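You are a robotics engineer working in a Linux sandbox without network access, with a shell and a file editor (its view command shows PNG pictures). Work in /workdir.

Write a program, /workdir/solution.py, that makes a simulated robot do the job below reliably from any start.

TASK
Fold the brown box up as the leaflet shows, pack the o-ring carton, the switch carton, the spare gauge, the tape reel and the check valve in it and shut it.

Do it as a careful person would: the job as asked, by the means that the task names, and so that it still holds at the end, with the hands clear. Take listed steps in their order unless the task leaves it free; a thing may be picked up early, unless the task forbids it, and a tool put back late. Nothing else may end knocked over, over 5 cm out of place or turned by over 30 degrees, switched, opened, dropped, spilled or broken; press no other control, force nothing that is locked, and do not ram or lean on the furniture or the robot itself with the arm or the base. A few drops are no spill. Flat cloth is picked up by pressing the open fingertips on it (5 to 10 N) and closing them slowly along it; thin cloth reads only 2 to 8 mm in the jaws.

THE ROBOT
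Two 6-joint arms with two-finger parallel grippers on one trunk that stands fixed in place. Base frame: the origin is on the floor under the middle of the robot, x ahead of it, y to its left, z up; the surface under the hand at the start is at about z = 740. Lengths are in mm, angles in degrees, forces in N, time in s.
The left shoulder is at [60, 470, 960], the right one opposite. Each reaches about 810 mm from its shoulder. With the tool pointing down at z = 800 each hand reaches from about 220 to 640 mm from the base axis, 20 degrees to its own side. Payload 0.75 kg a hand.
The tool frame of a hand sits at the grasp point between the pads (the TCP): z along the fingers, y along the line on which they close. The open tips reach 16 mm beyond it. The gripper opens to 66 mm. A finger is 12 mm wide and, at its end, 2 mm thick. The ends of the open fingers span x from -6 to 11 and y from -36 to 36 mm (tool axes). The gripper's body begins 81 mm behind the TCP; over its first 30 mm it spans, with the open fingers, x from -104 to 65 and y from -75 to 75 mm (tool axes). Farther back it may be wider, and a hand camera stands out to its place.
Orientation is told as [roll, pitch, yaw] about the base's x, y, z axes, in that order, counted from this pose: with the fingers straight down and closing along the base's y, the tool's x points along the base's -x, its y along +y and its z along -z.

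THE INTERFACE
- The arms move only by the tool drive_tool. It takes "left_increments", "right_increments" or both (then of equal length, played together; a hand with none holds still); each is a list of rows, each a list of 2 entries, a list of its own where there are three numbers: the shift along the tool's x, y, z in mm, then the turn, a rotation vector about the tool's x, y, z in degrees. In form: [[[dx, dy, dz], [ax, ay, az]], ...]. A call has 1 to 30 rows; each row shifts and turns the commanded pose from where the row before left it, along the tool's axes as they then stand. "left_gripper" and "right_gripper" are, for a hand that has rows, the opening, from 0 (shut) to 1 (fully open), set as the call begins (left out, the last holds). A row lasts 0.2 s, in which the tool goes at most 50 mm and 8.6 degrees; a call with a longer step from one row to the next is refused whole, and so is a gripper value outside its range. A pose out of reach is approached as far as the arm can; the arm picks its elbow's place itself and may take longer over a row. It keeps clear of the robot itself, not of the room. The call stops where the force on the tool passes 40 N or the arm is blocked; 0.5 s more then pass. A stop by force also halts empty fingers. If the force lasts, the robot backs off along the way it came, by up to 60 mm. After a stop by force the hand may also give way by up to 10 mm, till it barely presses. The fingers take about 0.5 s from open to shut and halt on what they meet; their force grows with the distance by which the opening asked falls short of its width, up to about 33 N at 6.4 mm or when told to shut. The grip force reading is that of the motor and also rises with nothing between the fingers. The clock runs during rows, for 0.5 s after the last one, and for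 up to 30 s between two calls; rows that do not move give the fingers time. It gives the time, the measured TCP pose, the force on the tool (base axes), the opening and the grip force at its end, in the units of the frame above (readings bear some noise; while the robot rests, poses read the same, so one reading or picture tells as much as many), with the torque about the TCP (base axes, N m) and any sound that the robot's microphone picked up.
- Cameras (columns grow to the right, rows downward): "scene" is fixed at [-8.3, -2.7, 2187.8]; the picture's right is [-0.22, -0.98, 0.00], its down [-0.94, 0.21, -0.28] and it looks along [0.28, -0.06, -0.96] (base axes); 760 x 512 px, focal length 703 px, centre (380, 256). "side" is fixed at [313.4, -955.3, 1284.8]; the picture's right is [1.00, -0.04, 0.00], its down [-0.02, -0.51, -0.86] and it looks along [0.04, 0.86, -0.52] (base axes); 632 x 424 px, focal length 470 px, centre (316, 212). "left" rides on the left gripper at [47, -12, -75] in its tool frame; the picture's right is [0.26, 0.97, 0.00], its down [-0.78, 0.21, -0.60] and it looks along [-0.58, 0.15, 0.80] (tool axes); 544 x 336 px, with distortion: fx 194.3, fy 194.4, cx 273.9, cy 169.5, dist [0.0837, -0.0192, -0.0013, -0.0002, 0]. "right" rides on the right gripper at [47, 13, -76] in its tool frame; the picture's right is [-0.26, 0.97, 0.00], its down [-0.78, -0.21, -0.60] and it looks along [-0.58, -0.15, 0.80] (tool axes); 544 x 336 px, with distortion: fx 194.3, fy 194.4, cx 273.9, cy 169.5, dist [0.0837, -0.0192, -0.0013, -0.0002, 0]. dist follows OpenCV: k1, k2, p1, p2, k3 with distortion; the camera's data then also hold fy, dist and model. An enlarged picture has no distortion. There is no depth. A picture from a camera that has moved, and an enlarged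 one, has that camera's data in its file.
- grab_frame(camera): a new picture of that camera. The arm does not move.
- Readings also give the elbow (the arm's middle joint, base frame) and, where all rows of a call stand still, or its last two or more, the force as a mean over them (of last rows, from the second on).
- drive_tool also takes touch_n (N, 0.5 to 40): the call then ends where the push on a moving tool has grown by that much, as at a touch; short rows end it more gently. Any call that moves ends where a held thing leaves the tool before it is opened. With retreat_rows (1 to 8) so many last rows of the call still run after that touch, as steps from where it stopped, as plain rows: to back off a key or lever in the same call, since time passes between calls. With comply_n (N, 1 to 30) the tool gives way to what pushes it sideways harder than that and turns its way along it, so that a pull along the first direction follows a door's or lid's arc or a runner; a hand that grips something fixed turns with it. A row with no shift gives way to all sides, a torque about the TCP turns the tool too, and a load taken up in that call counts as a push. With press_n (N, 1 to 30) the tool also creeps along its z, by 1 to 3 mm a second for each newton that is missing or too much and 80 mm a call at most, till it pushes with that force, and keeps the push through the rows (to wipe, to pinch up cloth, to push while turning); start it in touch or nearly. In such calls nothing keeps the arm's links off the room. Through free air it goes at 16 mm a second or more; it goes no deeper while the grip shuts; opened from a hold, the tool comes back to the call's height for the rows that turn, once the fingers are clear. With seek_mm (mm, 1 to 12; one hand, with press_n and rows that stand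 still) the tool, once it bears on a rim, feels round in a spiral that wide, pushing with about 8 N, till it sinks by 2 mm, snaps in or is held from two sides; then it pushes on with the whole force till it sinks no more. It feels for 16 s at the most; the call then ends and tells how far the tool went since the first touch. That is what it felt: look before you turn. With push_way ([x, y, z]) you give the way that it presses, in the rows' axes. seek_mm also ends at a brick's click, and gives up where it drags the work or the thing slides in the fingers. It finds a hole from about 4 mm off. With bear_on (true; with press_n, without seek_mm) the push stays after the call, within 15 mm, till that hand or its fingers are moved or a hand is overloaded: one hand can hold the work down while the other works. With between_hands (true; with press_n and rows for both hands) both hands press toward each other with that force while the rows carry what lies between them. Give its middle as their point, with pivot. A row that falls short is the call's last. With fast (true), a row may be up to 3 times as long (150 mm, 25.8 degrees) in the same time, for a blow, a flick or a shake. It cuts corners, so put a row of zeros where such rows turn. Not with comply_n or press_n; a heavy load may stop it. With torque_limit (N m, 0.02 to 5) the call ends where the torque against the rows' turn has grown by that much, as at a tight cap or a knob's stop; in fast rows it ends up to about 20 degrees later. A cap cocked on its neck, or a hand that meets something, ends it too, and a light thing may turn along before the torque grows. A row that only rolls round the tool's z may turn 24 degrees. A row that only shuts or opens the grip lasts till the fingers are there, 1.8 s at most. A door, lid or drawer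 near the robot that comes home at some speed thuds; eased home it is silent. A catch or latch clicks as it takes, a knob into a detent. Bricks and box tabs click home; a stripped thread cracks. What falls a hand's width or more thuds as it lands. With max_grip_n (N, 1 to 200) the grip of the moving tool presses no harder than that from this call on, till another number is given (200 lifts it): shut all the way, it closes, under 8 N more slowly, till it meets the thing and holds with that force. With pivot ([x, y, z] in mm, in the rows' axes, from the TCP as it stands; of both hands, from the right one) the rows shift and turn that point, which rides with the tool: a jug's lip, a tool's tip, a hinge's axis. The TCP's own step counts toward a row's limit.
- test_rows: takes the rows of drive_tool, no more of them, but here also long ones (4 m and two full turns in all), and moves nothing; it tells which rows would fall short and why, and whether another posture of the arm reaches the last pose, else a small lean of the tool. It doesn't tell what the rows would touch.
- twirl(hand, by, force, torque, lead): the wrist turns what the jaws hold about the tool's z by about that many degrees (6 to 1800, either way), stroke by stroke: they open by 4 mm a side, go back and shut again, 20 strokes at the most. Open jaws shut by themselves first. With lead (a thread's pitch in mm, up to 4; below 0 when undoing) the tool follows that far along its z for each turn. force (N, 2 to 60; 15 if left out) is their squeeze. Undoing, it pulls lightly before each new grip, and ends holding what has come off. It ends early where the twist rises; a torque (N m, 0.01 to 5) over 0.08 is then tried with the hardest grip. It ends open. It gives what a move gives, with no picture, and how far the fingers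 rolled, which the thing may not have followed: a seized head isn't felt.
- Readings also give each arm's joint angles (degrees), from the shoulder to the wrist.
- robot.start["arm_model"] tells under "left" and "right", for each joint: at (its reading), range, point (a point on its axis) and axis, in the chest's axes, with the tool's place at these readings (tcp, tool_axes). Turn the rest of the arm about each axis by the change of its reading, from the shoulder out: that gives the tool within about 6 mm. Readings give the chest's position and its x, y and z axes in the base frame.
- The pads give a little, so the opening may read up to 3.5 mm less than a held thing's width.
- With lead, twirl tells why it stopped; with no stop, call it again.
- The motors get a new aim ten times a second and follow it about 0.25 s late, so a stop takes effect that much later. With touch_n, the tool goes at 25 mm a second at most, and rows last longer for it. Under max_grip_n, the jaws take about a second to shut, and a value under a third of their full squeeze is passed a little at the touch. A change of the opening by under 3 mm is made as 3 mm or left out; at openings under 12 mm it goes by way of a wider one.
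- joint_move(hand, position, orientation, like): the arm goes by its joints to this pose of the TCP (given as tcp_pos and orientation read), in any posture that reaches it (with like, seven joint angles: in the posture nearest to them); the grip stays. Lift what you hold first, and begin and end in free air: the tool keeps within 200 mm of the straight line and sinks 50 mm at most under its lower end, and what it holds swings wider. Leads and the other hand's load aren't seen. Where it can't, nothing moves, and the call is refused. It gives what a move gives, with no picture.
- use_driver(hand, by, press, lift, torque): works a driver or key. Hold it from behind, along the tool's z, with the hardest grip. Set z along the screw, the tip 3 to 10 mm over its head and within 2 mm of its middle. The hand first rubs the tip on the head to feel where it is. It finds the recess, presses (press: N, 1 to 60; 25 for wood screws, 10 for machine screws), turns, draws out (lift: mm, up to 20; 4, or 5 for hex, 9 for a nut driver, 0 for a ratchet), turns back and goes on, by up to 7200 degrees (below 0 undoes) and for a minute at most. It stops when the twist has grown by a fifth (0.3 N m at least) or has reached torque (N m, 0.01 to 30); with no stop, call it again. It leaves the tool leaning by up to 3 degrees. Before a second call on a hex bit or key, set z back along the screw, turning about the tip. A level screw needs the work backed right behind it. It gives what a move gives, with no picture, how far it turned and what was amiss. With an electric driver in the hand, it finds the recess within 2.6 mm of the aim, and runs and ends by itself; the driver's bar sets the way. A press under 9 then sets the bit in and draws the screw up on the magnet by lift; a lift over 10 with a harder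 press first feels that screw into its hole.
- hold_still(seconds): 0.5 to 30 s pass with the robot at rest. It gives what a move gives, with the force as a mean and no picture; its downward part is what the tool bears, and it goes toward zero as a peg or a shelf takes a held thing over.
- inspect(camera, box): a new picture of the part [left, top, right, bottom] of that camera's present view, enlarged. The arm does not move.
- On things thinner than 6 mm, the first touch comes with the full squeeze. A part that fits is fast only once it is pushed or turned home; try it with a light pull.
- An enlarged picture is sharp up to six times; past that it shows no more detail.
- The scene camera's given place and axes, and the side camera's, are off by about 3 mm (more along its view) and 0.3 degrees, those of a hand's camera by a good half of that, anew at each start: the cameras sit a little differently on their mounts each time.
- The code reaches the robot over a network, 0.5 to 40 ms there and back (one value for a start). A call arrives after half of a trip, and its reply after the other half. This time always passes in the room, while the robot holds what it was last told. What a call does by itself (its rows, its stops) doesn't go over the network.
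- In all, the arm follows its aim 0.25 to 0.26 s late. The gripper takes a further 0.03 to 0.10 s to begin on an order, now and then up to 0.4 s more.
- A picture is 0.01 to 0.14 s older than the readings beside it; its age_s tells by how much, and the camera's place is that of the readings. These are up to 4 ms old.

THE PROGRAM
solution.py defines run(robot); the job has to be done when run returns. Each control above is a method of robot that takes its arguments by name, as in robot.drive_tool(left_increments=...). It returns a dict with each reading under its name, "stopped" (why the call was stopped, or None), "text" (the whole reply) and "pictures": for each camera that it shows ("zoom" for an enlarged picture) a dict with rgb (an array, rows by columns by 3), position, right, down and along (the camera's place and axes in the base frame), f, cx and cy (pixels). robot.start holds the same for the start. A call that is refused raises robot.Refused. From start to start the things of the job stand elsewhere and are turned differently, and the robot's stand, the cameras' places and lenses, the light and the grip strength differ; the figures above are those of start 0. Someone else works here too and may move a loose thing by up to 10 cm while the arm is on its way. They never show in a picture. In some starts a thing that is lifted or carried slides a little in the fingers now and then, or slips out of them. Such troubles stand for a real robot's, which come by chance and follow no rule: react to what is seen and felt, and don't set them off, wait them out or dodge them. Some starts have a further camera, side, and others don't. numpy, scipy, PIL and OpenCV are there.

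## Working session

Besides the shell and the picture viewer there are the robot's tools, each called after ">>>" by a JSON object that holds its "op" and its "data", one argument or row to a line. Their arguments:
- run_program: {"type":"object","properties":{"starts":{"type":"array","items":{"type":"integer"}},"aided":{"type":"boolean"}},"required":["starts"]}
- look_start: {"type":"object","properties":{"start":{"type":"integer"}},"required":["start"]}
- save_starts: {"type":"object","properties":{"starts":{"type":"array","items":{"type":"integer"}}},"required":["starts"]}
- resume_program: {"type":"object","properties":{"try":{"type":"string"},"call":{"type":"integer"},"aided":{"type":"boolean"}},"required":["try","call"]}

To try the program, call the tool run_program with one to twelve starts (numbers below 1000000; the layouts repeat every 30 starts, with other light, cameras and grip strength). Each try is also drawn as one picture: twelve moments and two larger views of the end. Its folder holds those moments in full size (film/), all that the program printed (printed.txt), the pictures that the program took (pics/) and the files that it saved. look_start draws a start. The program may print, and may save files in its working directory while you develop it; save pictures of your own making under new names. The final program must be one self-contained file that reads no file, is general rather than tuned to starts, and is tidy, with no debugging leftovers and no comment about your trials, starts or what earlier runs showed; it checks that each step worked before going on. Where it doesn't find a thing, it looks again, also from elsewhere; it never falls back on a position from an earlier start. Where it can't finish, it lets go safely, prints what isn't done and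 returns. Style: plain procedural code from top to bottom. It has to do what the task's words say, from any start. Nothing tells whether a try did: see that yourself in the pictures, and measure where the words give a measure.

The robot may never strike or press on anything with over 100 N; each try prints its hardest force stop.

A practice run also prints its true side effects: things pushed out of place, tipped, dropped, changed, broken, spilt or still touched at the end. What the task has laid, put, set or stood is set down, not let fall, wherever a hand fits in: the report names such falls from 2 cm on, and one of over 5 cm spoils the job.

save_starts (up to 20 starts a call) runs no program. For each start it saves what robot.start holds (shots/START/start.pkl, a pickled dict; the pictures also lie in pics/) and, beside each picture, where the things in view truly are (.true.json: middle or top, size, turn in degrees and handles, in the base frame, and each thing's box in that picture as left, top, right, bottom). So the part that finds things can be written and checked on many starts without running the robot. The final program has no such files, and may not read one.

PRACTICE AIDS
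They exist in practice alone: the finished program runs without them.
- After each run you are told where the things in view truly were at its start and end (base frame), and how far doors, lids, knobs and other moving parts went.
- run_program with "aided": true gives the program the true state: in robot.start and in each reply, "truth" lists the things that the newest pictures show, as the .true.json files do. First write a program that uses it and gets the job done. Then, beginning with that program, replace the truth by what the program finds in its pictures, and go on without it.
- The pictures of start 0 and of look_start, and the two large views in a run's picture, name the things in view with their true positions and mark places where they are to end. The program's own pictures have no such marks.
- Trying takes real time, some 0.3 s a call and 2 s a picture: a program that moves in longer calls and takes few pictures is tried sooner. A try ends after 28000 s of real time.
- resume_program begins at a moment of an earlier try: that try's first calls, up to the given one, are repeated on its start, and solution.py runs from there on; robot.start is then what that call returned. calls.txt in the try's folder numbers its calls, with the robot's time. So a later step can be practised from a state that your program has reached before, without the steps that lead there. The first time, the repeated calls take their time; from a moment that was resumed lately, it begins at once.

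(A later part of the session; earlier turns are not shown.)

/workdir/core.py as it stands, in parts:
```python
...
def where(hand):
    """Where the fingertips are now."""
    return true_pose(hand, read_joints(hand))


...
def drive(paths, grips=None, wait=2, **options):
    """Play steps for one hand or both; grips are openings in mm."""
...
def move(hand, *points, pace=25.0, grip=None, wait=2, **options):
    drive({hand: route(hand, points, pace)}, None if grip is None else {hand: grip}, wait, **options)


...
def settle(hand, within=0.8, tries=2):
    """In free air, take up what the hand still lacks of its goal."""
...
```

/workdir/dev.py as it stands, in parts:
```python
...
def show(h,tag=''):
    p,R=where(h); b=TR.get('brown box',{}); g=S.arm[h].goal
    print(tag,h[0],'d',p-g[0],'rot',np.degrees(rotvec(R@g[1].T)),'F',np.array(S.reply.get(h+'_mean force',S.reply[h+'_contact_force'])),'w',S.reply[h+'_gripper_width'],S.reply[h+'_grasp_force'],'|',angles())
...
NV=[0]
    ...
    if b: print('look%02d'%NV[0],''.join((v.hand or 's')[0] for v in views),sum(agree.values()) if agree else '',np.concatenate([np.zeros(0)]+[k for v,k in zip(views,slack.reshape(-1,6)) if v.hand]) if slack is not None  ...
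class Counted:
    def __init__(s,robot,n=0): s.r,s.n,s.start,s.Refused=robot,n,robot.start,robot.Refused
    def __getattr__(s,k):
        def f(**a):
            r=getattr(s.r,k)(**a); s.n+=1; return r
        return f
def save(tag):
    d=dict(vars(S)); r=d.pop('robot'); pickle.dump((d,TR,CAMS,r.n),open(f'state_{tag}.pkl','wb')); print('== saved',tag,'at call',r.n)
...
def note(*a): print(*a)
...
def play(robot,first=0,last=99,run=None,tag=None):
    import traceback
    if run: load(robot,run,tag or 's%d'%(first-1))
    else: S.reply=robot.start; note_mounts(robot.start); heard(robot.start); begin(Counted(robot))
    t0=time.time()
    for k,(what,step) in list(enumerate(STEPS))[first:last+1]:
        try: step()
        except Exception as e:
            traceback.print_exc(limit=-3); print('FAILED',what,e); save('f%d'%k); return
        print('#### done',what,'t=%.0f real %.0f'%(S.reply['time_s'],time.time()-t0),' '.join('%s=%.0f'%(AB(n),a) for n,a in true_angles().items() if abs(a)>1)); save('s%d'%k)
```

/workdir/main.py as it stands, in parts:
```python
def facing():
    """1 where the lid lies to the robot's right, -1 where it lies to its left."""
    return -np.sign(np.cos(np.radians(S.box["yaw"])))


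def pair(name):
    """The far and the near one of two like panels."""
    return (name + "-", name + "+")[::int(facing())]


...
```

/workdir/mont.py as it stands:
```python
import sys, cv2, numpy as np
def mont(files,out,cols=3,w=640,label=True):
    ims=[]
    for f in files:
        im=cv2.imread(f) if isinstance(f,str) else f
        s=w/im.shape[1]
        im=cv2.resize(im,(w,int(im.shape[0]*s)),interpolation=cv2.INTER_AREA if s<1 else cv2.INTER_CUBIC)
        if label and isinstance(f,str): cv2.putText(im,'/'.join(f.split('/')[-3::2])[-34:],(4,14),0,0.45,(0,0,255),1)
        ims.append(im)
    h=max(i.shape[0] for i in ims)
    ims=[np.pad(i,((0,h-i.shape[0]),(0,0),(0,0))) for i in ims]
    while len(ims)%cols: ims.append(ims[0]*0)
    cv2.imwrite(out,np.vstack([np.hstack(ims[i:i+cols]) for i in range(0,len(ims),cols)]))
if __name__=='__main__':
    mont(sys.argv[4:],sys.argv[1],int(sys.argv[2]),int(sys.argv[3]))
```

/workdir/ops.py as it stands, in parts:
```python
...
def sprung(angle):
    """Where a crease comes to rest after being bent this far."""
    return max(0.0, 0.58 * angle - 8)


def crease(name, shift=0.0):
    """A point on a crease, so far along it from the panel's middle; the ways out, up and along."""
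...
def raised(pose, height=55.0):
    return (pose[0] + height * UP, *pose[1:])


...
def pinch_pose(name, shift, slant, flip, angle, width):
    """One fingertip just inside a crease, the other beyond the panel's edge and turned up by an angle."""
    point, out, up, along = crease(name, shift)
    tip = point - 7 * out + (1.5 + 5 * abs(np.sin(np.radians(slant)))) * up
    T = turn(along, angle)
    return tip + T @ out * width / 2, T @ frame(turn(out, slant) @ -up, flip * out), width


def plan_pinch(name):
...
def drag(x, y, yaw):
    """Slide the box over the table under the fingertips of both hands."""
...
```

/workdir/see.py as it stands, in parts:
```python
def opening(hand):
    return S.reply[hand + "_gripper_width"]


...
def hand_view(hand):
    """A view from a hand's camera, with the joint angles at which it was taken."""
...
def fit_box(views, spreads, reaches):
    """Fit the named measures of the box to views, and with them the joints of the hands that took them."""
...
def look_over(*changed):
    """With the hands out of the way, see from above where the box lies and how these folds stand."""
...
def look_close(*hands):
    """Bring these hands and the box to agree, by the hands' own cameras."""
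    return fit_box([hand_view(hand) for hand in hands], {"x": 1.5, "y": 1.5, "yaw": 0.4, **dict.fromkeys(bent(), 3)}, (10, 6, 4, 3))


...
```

```bash
cd /workdir && grep -H "llllll" runs/05[29]_*/printed.txt | cut -c1-200; ls -la --time-style=full-iso runs/052_*/printed.txt runs/052_*/look01.jpg | awk '{print $7,$9}'; grep -v "^things\|^gripped\|^over\|^down\|^  seen" runs/059_start4/printed.txt | cut -c1-175 | sed -n 5,150p
```

```text
runs/052_start0/printed.txt:look02 llllllrrrrrr   err [12.9  0.   0.3] 
runs/052_start13/printed.txt:look02 llllllrrrrrr   err [-0.6 -2.4  0.3] 
runs/052_start17/printed.txt:look02 llllllrrrrrr   err [ 1.7 -2.5 -0.4] 
runs/052_start18/printed.txt:look02 llllllrrrrrr   err [0.9 0.7 0.4] 
runs/052_start4/printed.txt:look02 llllllrrrrrr   err [ 2.6 -2.7 -0.6] 
runs/052_start7/printed.txt:look02 llllllrrrrrr   err [-2.5 -4.2 -0.6] 
runs/052_start8/printed.txt:look02 llllllrrrrrr   err [-6.1 -0.7  0.1] 
runs/059_start0/printed.txt:look02 llllllrrrrrr   err [12.1 -0.1  0.4] 
runs/059_start15/printed.txt:look02 llllllrrrrrr   err [3.1 2.5 1. ] 
runs/059_start4/printed.txt:look02 llllllrrrrrr   err [ 2.8 -3.1 -0.6] 
14:03:44.602415944 runs/052_start0/look01.jpg
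14:05:16.116577990 runs/052_start0/printed.txt
14:03:45.390536297 runs/052_start13/look01.jpg
14:05:17.278555661 runs/052_start13/printed.txt
14:03:14.625192981 runs/052_start17/look01.jpg
14:04:55.790453511 runs/052_start17/printed.txt
14:03:13.606546352 runs/052_start18/look01.jpg
14:04:50.923224041 runs/052_start18/printed.txt
14:03:40.352312758 runs/052_start4/look01.jpg
14:05:08.032261622 runs/052_start4/printed.txt
14:03:14.611116462 runs/052_start7/look01.jpg
14:04:54.068029684 runs/052_start7/printed.txt
14:03:14.634707731 runs/052_start8/look01.jpg
14:04:53.603871322 runs/052_start8/printed.txt
carry check valve 0.28 right (0, 0, 0, 0) [ 520.  -420.     6.2]
carry o-ring carton 0.43 left (180, 0, 0, 0) [520.  420.  173.8]
carry switch carton 1.25 right (0, 20, 0, 0) [ 520.  -560.   -11.1]
drag {'x': np.float64(427.9), 'y': np.float64(-90.0), 'yaw': np.float64(7.105427357601002e-15)} {'right': ('right', 0, -30, 0, 15, -90), 'left': ('left', 0, 190, 0, 15, -90)}
look03 s 464 [] err [ 3.4 -2.4 -0.1] 
look04 s 457 [] err [ 3.5 -2.4 -0.1] 
pinch side- 0.06 right [-35, 0, 1]
look05 r 224 [-0.   0.1 -0.1  0.3  0.1 -0.1] err [ 2.9 -2.8 -0.1] 
shut 0.0 -0.2 r d [-2.6  0.3  0. ] rot [-0.   0.2  0.1] F [-3.5 -3.2 19.5] w 54.6 12.4 |  box [440. -85. 741.   6.]
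rolled r d [-0.7  1.5  0.7] rot [-1.4 -2.4  2.9] F [-9.2 -4.1 20.1] w 49.4 12.7 | S-=42 box [446. -81. 741.   7.]
look06 s 464 [] err [ 3.6 -3.2 -0.4] 
look07 ss 617 [] err [ 3.5 -3.  -0.4] 
drag {'x': 405, 'y': np.float64(-110.0), 'yaw': np.float64(-6.217248937900877e-15)} {'right': ('right', 0, -30, 0, 15, -90), 'left': ('left', 0, 190, 0, 15, -90)}
look08 s 465 [] err [ 3.1 -2.4 -0.6] 
look09 s 460 [] err [ 3.1 -2.4 -0.6] 
pinch side+ 1.54 right [70, 0, -1]
look10 r 200 [-0.   0.  -0.  -0.2  0.1  0.1] err [ 2.6 -2.4 -0.6] 
shut 0.0 -0.0 r d [ 0.1 -1.1  0.5] rot [-0.5 -0.5 -0.1] F [2.6 1.1 9.4] w 55.6 10.5 | S-=16 S+=1 box [ 411. -111.  742.    4.]
rolled r d [-4.5 -3.8 -7.1] rot [ 1.2  1.8 -2.4] F [0.6 0.8 4.4] w 29.6 0.0 | S+=0 box [ 407. -109.  742.    3.]
look11 s 464 [] err [ 3.  -2.1  0.1] 
look12 ss 601 [] err [ 2.8 -2.   0.1] 
pinch side+ 1.07 right [70, 0, -1]
look13 r 199 [-0.  -0.  -0.   0.   0.1  0. ] err [ 2.5 -2.1  0.1] 
shut 0.0 0.1 r d [ 0.  -0.5  0.9] rot [-0.7 -0.4  0.4] F [4.7 2.7 9.5] w 50.2 7.7 | S+=1 box [ 402. -108.  742.    2.]
rolled r d [-1.6 -2.7 -4.4] rot [ 1.5  1.3 -2.6] F [ 1.1 -0.2  2.4] w 29.1 0.1 |  box [ 400. -106.  741.    0.]
look14 s 461 [] err [ 3.4 -2.1 -0.6] 
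look15 ss 591 [] err [ 3.4 -2.1 -0.6] S+=14(1)
pinch side+ 0.79 right [70, 0, -1]
look16 r 170 [-0.1 -0.3 -0.1 -0.3  0.6 -0.1] err [ 2.7 -1.2 -0.6] S+=12(1)
shut -0.4 -0.1 r d [1.7 0.3 3.9] rot [-0.1 -0.6 -0.1] F [ 0.3  0.  13.2] w 56.2 11.5 |  box [ 398. -105.  742.    0.]
rolled r d [-1.9 -2.3 -3.5] rot [ 1.9  1.6 -2.2] F [3.8 1.8 4.2] w 28.9 0.1 |  box [ 395. -103.  742.   -2.]
look17 s 459 [] err [ 3.3 -2.5 -0.5] 
look18 ss 590 [] err [ 3.  -2.4 -0.5] 
pinch side+ 0.54 right [35, 0, -1]
look19 r 178 [ 0.   0.2  0.   0.3 -0.4  0.1] err [ 2.9 -2.8 -0.5] 
shut 0.0 -0.0 r d [ 0.3 -0.9  1.9] rot [-0.6 -0.5  0.2] F [ 3.8  2.  10.2] w 51.5 9.3 | S+=3 box [ 387. -100.  741.   -4.]
rolled r d [-0.  -4.4  2.9] rot [ 1.9  1.3 -3.2] F [ 1.1 -1.9 11.8] w 48.9 12.0 | S+=44 box [382. -96. 741.  -6.]
look20 s 442 [] err [ 3.1 -2.6  0.3] 
look21 ss 597 [] err [ 2.8 -2.5  0.2] 
bend side+ 1.17 right [0, 7, -1] ('left', -60, 60, -20, 45, -90)
look22 r 164 [ 0.   0.1  0.   0.1 -0.2 -0.1] err [ 2.8 -2.7  0.2] 
press -4.3 r d [ 8.3  1.5 12.1] rot [ 1.1 -1.2 -0.7] F [ 2.7 -0.7 15.3] w 66.0 0.6 | BE+=-19 S+=143 FE+=-19 box [380. -94. 741.  -7.]
press -11.3 r d [6.3 1.4 9.7] rot [ 0.5 -1.3  0. ] F [ 1.8 -0.  18.6] w 66.0 0.7 | BE+=-30 S+=148 FE+=-30
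press -18.3 r d [2.5 1.4 2.9] rot [-0.1 -1.   1. ] F [ 3.5  3.  19.8] w 66.0 1.0 | BE+=-70 S+=159 FE+=-70
press -25.3 r d [2.  0.8 1.4] rot [-0.6 -1.4  1.7] F [ 4.1  4.6 22. ] w 66.0 0.8 | BE+=-78 S+=161 FE+=-78
far r d [2.  0.8 1.4] rot [-0.6 -1.4  1.7] F [ 4.1  4.6 22. ] w 66.0 0.8 | 
look23 s 339 [] err [ 3.2 -2.1  0.1] FE+=0(-39) BE+=0(-39)
look24 ss 437 [] err [ 3.1 -2.   0.1] FE+=4(-39)
drag {'x': np.float64(427.9), 'y': np.float64(-90.0), 'yaw': np.float64(-9.769962616701378e-15)} {'right': ('right', 0, -30, 0, 15, -90), 'left': ('left', 0, 190, 0, 15, -90)}
look25 s 399 [] err [ 3.9 -2.6  0.2] FE+=4(-39)
look26 s 386 [] err [ 3.9 -2.6  0.2] FE+=4(-39)
pinch side- 0.0 right [0, 0, 1]
look27 r 196 [-0.   0.  -0.1  0.1 -0.2 -0.1] err [ 3.5 -3.   0.2] FE+=4(-39)
shut 0.0 0.3 r d [ 0.   0.3 -0.1] rot [-0.   0.3 -0.1] F [-1.4 -1.5 17.2] w 53.8 10.8 | BE+=-39 S+=92 FE+=-39 box [422. -85. 741.  -3.]
rolled r d [-4.8  1.4 -0.4] rot [-1.  -2.6  3.5] F [-10.   -3.1  18.4] w 46.3 11.7 | S-=60 box [424. -84. 741.  -2.]
look28 s 366 [] err [ 3.4 -2.6 -0.5] FE+=5(-39)
look29 ss 488 [] err [ 3.3 -2.5 -0.5] FE+=5(-39)
drag {'x': 405, 'y': np.float64(-110.0), 'yaw': np.float64(4.6629367034256575e-15)} {'right': ('right', 0, -30, 0, 15, -90), 'left': ('left', 0, 190, 0, 15, -90)}
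look30 s 377 [] err [ 3.6 -1.9 -0.7] FE+=5(-39)
look31 s 375 [] err [ 3.6 -1.9 -0.7] FE+=5(-39)
bend side- 1.13 left [35, 28, 1] ('right', 60, -60, 40, 15, -90)
look32 l 62 [-0.  -0.1 -0.  -0.1  0.1  0.1] err [ 3.4 -2.1 -0.7] FE+=5(-39)
press -4.3 l d [ 0.5 -0.8 10.8] rot [ 0.5 -0.9 -1.3] F [-9.2 13.1 19.1] w 66.0 0.5 | FE-=-39 BE-=-39 S-=150 box [ 407. -111.  741.    0.]
press -11.3 l d [ 3.1 -0.1  5.4] rot [ 0.5 -1.8 -1.1] F [-0.3 -5.6 14.3] w 65.8 0.0 | FE-=-73 BE-=-73 S-=160
press -18.3 l d [3.3 0.2 4.8] rot [ 1.1 -2.6 -1.5] F [ 1.5 -9.7 22.1] w 65.5 0.0 | FE-=-78 BE-=-76 S-=161
press -25.3 l d [3.2 0.2 4.8] rot [ 1.6 -3.5 -1.8] F [  1.3 -10.8  29.2] w 65.3 0.1 | FE-=-79
far l d [3.2 0.2 4.8] rot [ 1.6 -3.5 -1.8] F [  1.3 -10.8  29.2] w 65.3 0.1 | 
look33 s 281 [] err [ 3.3 -2.3 -0.2] S-=88(93) FE+=5(-39) FE-=0(-42) BE-=0(-41)
look34 ss 377 [] err [ 3.2 -2.3 -0.3] FE+=6(-39) BE-=2(-41)
#### done raising the sides t=608 real 968 FE-=-42 BE-=-41 S-=93 BE+=-39 S+=91 FE+=-39
== saved s1 at call 285
drag {'x': 372, 'y': np.float64(-10.0), 'yaw': np.float64(-9.71445146547012e-15)} {'right': ('right', 0, -30, 0, 15, -90), 'left': ('left', 0, 190, -20, 15, 0)}
look35 s 261 [] err [ 3.8 -2.6 -0.5] FE+=6(-39) BE-=2(-41)
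look36 s 276 [] err [ 3.8 -2.7 -0.5] FE+=5(-39) BE-=2(-41)
ear front ear+ 0.8 ('right', 0, 0, 1) ('left', -55, 55, -40, 25, 0)
look37 r 62 [ 0.   0.1 -0.  -0.  -0.1  0.1] err [ 3.5 -3.3 -0.6] FE+=3(-39) BE-=2(-41)
forked r d [0.5 0.1 3.1] rot [ 0.1 -0.1  0. ] F [ 2.3  1.7 -1.1] w 5.5 0.0 | FE-=-42 BE-=-41 S-=93 box [373. -18. 741.  -1.]
far r d [ 3.  -0.9  1.6] rot [-0.  -0.5 -0.2] F [-3.5 -3.4  0.1] w 5.5 0.0 | 
look38 s 265 [] err [ 3.8 -2.7 -0.5] FE+=79(-39) BE-=2(-41)
look39 ss 436 [] err [ 3.7 -2.5 -0.5] FE+=94(-39) BE-=3(-41)
ear back ear+ 1.61 ('left', -40, 12, -1) ('right', -55, -55, 20, 15, 90)
look40 l 26 [-0.  -0.1  0.   0.1  0.2 -0. ] err [ 3.8 -2.9 -0.6] FE+=94(-39) BE-=3(-41)
forked l d [-0.1  1.4  1.4] rot [0.1 0.1 0.2] F [ 2.6 -1.8 -1.5] w 6.2 0.1 | BE+=-18
far l d [ 3.1 -0.6  1.9] rot [-0.3 -0.8 -0.2] F [-2.4  2.4  0.7] w 6.2 0.0 | BE+=150 S+=85 box [373. -19. 741.  -1.]
look41 s 290 [] err [ 3.9 -2.  -0.4] S+=89(85) FE+=94(-39) BE-=4(-41)
look42 ss 392 [] err [ 3.9 -2.  -0.4] FE+=94(-39) BE-=5(-41)
squeeze back ear+ 0.74 left [16, 1] ('right', -55, -55, 20, 15, -90)
look43 l 37 [-0.   0.   0.   0.1  0.   0.1] err [ 3.9 -2.  -0.5] FE+=94(-39) BE-=5(-41)
145 l d [0.4 0.7 0.3] rot [ 0.2 -0.  -0. ] F [-3.9  4.8  0.7] w 36.7 0.1 | BE+=139 S+=83
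178 l d [-1.6 -0.3  0.7] rot [0.3 0.3 0. ] F [-4.4  3.9  2.1] w 8.1 11.0 | BE+=172 S+=88
120 l d [-0.  -1.2  0.6] rot [ 0.2 -0.1 -0.2] F [ 4.  -5.  -1.9] w 43.9 0.7 | BE+=117
look44 s 321 [] err [ 4.  -2.1 -0.5] FE+=94(-39) BE-=5(-41)
look45 ss 391 [] err [ 3.9 -2.1 -0.5] FE+=94(-39) BE-=6(-41)
ear front ear- 3.09 ('right', 0, 12, 1) ('left', 0, 55, -40, 45, 0)
look46 r 19 [-0.  -0.   0.1 -0.1  0.3  0.1] err [ 3.9 -1.6 -0.5] FE+=94(-39) BE-=6(-41)
forked r d [1.3 1.  0.6] rot [0.1 0.  0.2] F [-1.1 -1.1  0.8] w 5.2 0.4 | FE-=-18 BE+=95 box [374. -20. 741.  -1.]
far r d [-1.3  0.2  0.2] rot [-0.4  0.3 -0.2] F [ 2.2  1.9 -1.4] w 5.2 0.3 | FE-=150 S-=88 box [374. -19. 741.  -1.]
look47 s 306 [] err [ 4.3 -2.1 -0.5] S-=91(86) FE+=94(-39) BE-=6(-41)
look48 ss 453 [] err [ 4.2 -1.8 -0.5] FE+=94(-39) FE-=94(78) BE-=6(-41)
ear back ear- 1.56 ('left', 0, 12, -1) ('right', 0, -55, 40, 45, -90)
look49 l 44 [ 0.   0.1 -0.   0.1 -0.4 -0.2] err [ 3.9 -1.8 -0.4] FE+=94(-39) FE-=94(78) BE-=7(-41)
forked l d [ 0.4 -2.3 -0.4] rot [-0.3  0.1 -0.1] F [-1.2  1.3  0.8] w 6.5 0.0 | FE-=78 S-=86 box [374. -20. 741.  -1.]
far l d [-3.5 -2.3 -0.1] rot [-0.   0.4  0.1] F [ 1.7 -3.  -2. ] w 6.5 0.0 | 
look50 s 332 [] err [ 3.5 -2.  -0.4] FE+=94(-39) FE-=94(78) BE-=79(-41)
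look51 ss 449 [] err [ 3.3 -2.1 -0.4] FE+=94(-39) FE-=94(78)
ear back ear- 3.0 ('left', 40, 12, -1) ('right', 0, -55, 40, 45, -90)
look52 l 4 [-0.  -0.  -0.  -0.1 -0.  -0. ] err [ 3.1 -2.1 -0.4] FE+=94(-39) FE-=94(78)
forked l d [-0.1 -0.  -0.7] rot [ 0.   0.2 -0.2] F [-2.   2.4  0.9] w 5.2 0.1 | BE-=-14 box [375. -20. 741.  -1.]
far l d [-2.2 -2.5 -0.2] rot [-0.3  0.5 -0. ] F [-1.6  4.3  0.9] w 5.2 0.1 | BE-=151 S-=85
look53 s 336 [] err [ 3.5 -2.  -0.4] S-=88(84) FE+=94(-39) FE-=94(78)
look54 ss 442 [] err [ 3.4 -2.1 -0.4] FE+=94(-39) FE-=94(78) BE-=65(78)
squeeze back ear- 0.72 left [0, 1] ('right', 55, 0, 40, 15, 0)
look55 l 73 [-0.   0.1  0.   0.3  0.  -0. ] err [ 2.9 -2.2 -0.3] FE+=94(-39) FE-=94(78) BE-=65(78)
145 l d [ 1.6  1.6 -0.6] rot [0.1 0.  0.2] F [-0.3  3.1  1.1] w 37.2 0.0 | BE-=137 S-=83
178 l d [ 1.5  0.7 -0.4] rot [ 0.1 -0.2  0.4] F [ 2.7 -4.  -0.2] w 8.1 9.4 | BE-=172 S-=89
120 l d [-1.5 -1.5  0.4] rot [-0.  -0.2 -0.2] F [ 1.8 -3.2 -0.5] w 43.7 0.9 | BE-=121 S-=88
look56 s 341 [] err [ 3.6 -2.2 -0.4] FE+=94(-39) FE-=94(78)
look57 ss 444 [] err [ 3.5 -2.1 -0.4] FE+=94(-39) FE-=94(78)
#### done turning the ears in t=1026 real 1688 FE-=78 BE-=95 S-=88 BE+=95 S+=89 FE+=-39
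== saved s2 at call 445
pinch inner 0.01 right [0, 0, -1]
look58 r 57 [-0.  -0.1 -0.1 -0.2 -0.1 -0. ] err [ 3.3 -1.9 -0.4] FE+=94(-39) FE-=94(78)
shut 0.0 0.1 r d [ 0.6 -0.9 -0.1] rot [-0.7 -0.1  0.6] F [-3.3 -3.4 20.4] w 58.0 12.6 | rim=1 BE-=95 box [375. -21. 741.  -1.]
rolled r d [-0.1 -1.5 -0.2] rot [ 1.7  0.9 -2.5] F [-3.6 -9.4 17.1] w 52.5 10.8 | rim=11 inner=35 box [378. -19. 742.  -2.]
look59 s 335 [] err [ 3.6 -2.5 -0.7] FE+=94(-39) FE-=94(78)
look60 ss 427 [] err [ 3.5 -2.2 -0.7] FE+=94(-39) FE-=94(78)
roll 1.1 right [0, 0, -1] ('left', 0, 60, -40, 35, 0)
look61 r 75 [ 0.  -0.   0.   0.   0.1 -0.1] err [ 3.8 -2.1 -0.6] FE+=94(-39) FE-=94(78)
open r d [1.2 1.1 1.1] rot [ 0.2 -0.2 -0.2] F [-2.9 -3.7  1.2] w 60.3 0.1 | rim=8 inner=24 front=63 FE-=85 S-=84 box [377. -12. 741.  -2.]
3 r d [ 0.3 -4.1 -0.9] rot [-0.3  0.1  0.1] F [-4.  -6.7  3.3] w 60.1 0.0 | rim=16 inner=33 front=91 FE-=94
4 r d [0.9 0.7 3.3] rot [ 0.3 -0.6  0.4] F [-3.3 -4.2  4.9] w 56.9 0.9 | rim=54 front=92 FE-=109 S+=85
5 r d [ 3.   6.8 19.1] rot [ 1.5 -1.   0.4] F [ -8.2 -11.1  21.2] w 43.2 0.1 | rim=48 inner=51 FE-=107 S-=85 box [378. -11. 741.  -2.]
6 r d [2.5 4.  4.8] rot [ 0.6 -0.9 -0. ] F [-2.6 -2.3  3.8] w 31.7 0.7 | rim=62 inner=86 front=88 FE-=89 S-=87
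low r d [-2.   3.8 -0.4] rot [ 0.5 -0.2  0.4] F [1.  2.6 2.5] w 39.3 0.8 | rim=58 inner=96
shut r d [-3.   1.2 -3.3] rot [-0.3  0.4  0.2] F [ 2.3  4.3 -5. ] w 8.3 24.8 | inner=121 front=90 box [378. -11. 742.  -2.]
rim r d [ 0.4  1.7 -1.3] rot [ 0.1 -0.8  0.4] F [ 2.1  3.8 22.8] w 0.0 18.5 | rim=37 inner=88 front=38 FE-=87 S-=91 S+=84 box [378. -11. 741.  -2.]
look62 s 195 [] err [ 3.4 -2.9 -0.3] S+=90(84) FE+=90(-39) front=90(43)
look63 ss 246 [] err [ 3.1 -2.9 -0.4] S+=90(84) FE+=90(-39)
roll 1.08 right [0, 0, -1] ('left', 0, 60, -40, 35, 0)
look64 r 48 [-0.   0.2  0.1  0.3  0.2  0.2] err [ 3.2 -2.9 -0.3] FE+=90(-39)
open r d [-0.8  2.6  1. ] rot [ 0.3 -0.1  0.1] F [-1.7 -1.7  2.1] w 60.1 0.0 | rim=31 inner=66 front=43
3 r d [-0.2  3.2 10.9] rot [0.9 0.  0.3] F [-10.3 -11.6  19.5] w 59.0 0.2 | rim=51 inner=69 front=61 FE-=100
4 r d [ 0.8 20.3 36. ] rot [ 4.1 -1.   0.6] F [-14.8  -9.3  31.3] w 53.6 0.1 | rim=48 inner=58 front=92 FE-=123 S-=92
5 r d [ 0.6 22.7 36.5] rot [ 3.9 -2.3  0.6] F [-11.5  -7.   32.2] w 42.1 0.0 | rim=50 inner=55 FE-=122 box [378. -10. 741.  -2.]
6 r d [ 1.3 23.6 34.9] rot [ 3.8 -2.8  0.7] F [-7.  -1.  27.7] w 30.2 0.0 | FE-=121
  !! stopped in row 5 (right hand): the force on the tool passed its limit at 42 N (the readings are from after the stop); the commanded pose is now the measured one
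```

```bash
cd /workdir && ls runs/059_start4/pics | head -8; ls runs/059_start4/pics | wc -l; python3 mont.py v/a.png 1 1320 runs/059_start4/look24.jpg runs/059_start4/look48.jpg
```

```text
000_left.json
000_left.png
000_right.json
000_right.png
000_scene.json
000_scene.png
000_side.json
000_side.png
204
```

View /workdir/v/a.png

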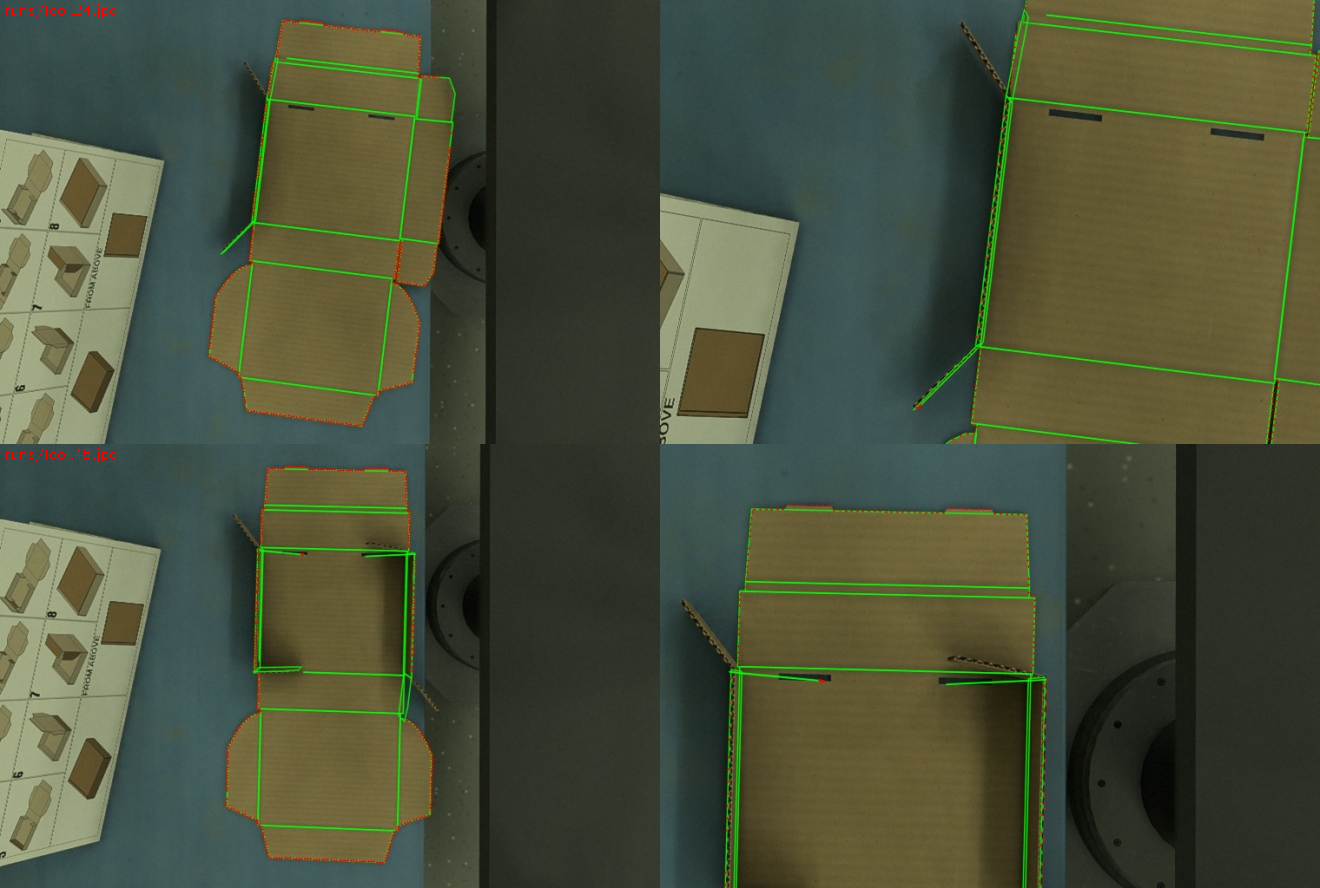

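```bash
cd /workdir && python3 - <<'E'
s=open('dev.py').read()
s=s.replace('''            r=getattr(s.r,k)(**a); s.n+=1; return r
''','''            t=time.time(); r=getattr(s.r,k)(**a); s.n+=1
            e=TIMES.setdefault(k+a.get('camera','')[:1],[0,0,0]); e[0]+=1; e[1]+=time.time()-t; e[2]+=len(a.get('left_increments') or a.get('right_increments') or []); return r
''')
s=s.replace("class Counted:","TIMES={}\ndef times(): print('TIME',{k:(v[0],round(v[1]),v[2]) for k,v in TIMES.items()},'cpu %.0f'%time.process_time())\nclass Counted:")
s=s.replace("save('s%d'%k)","save('s%d'%k); times()")
s+='''
def probe(hand,name,tag):
    keep=(dict(S.box),S.offset[hand].copy(),S.arm[hand].goal); pr=globals()['print']; globals()['print']=lambda *a:None
    S.box[name]=S.box[name] or .01
    def tips():
        p,R=where(hand); point,out,up,along=crease(name); y=R[:,1]*np.sign(R[:,1]@out)*opening(hand)/2
        return np.array([[(p+k*y-point)@out,(p+k*y)[2]-TABLE] for k in (-1,1)]).ravel()
    a=tips(); fit_box([hand_view(hand)],{'x':6,'y':6,'yaw':2,name:3},(14,10,6,4,3)); b=tips(); globals()['print']=pr
    print('   probe',tag,'look%02d'%NV[0],'read',a,'seen',b,'angle %.1f'%S.box[name]); show(hand,'   '+tag); S.box,S.offset[hand],S.arm[hand].goal=keep
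print=print
'''
open('dev.py','w').write(s)
E
cat > solution.py <<'E'
for f in ('core','box','plan','see','find','ops','pack','lid','main','dev'): exec(open(f'/workdir/{f}.py').read())
def pinch(name):
    cost, (hand, *way) = plan_pinch(name)
    note("pinch", name, round(cost, 2), hand, way)
    def at(angle, width, push):
        return (*pinch_pose(name, *way, angle, width)[:2], -push * UP)
    span, trim = min(66, WIDTH[name] + 14), 0.0
    flat = -np.degrees(3 / span)
    go({hand: raised(pinch_pose(name, *way, flat, span), 30)})
    look_close(hand)
    move(hand, raised(at(flat, span, 0), 6), pace=8)
    settle(hand); probe(hand,name,'above')
    move(hand, at(flat, span, 0), at(flat, span, 16), pace=4); probe(hand,name,'pressed')
    drive({hand: [at(flat + trim, WIDTH[name] + 7, 16)] * 6}, {hand: 30}, max_grip_n=12)
    width = opening(hand); probe(hand,name,'shut')
    if width > WIDTH[name] - 6:
        for angle in (3,6,9):
            move(hand,at(angle,width-angle/12,16-angle/6),wait=1); show(hand,'   roll %d'%angle)
        move(hand, *[at(angle, width - angle / 12, 16 - angle / 6) for angle in range(12, 43, 3)], pace=6)
        show(hand, "rolled")
        S.box[name] = sprung(42) if opening(hand) > WIDTH[name] - 12 else 0.0
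    p = S.arm[hand].goal[0]
    move(hand, (p + 3 * UP, None, REST), grip=min(66, opening(hand) + 6), pace=6, wait=0)
    move(hand, p + 10 * UP, p + 60 * UP, grip=66, pace=12, wait=0)
def run(robot):
    play(robot,0,0)
    print('offset',S.offset,'slip',S.slip)
    drag(405,110*facing(),90+90*facing()); look_over(); save('st')
    pinch(pair('side')[0]); look_over(); pinch(pair('wing')[0]); times()
E
```

```text
(no output)
```

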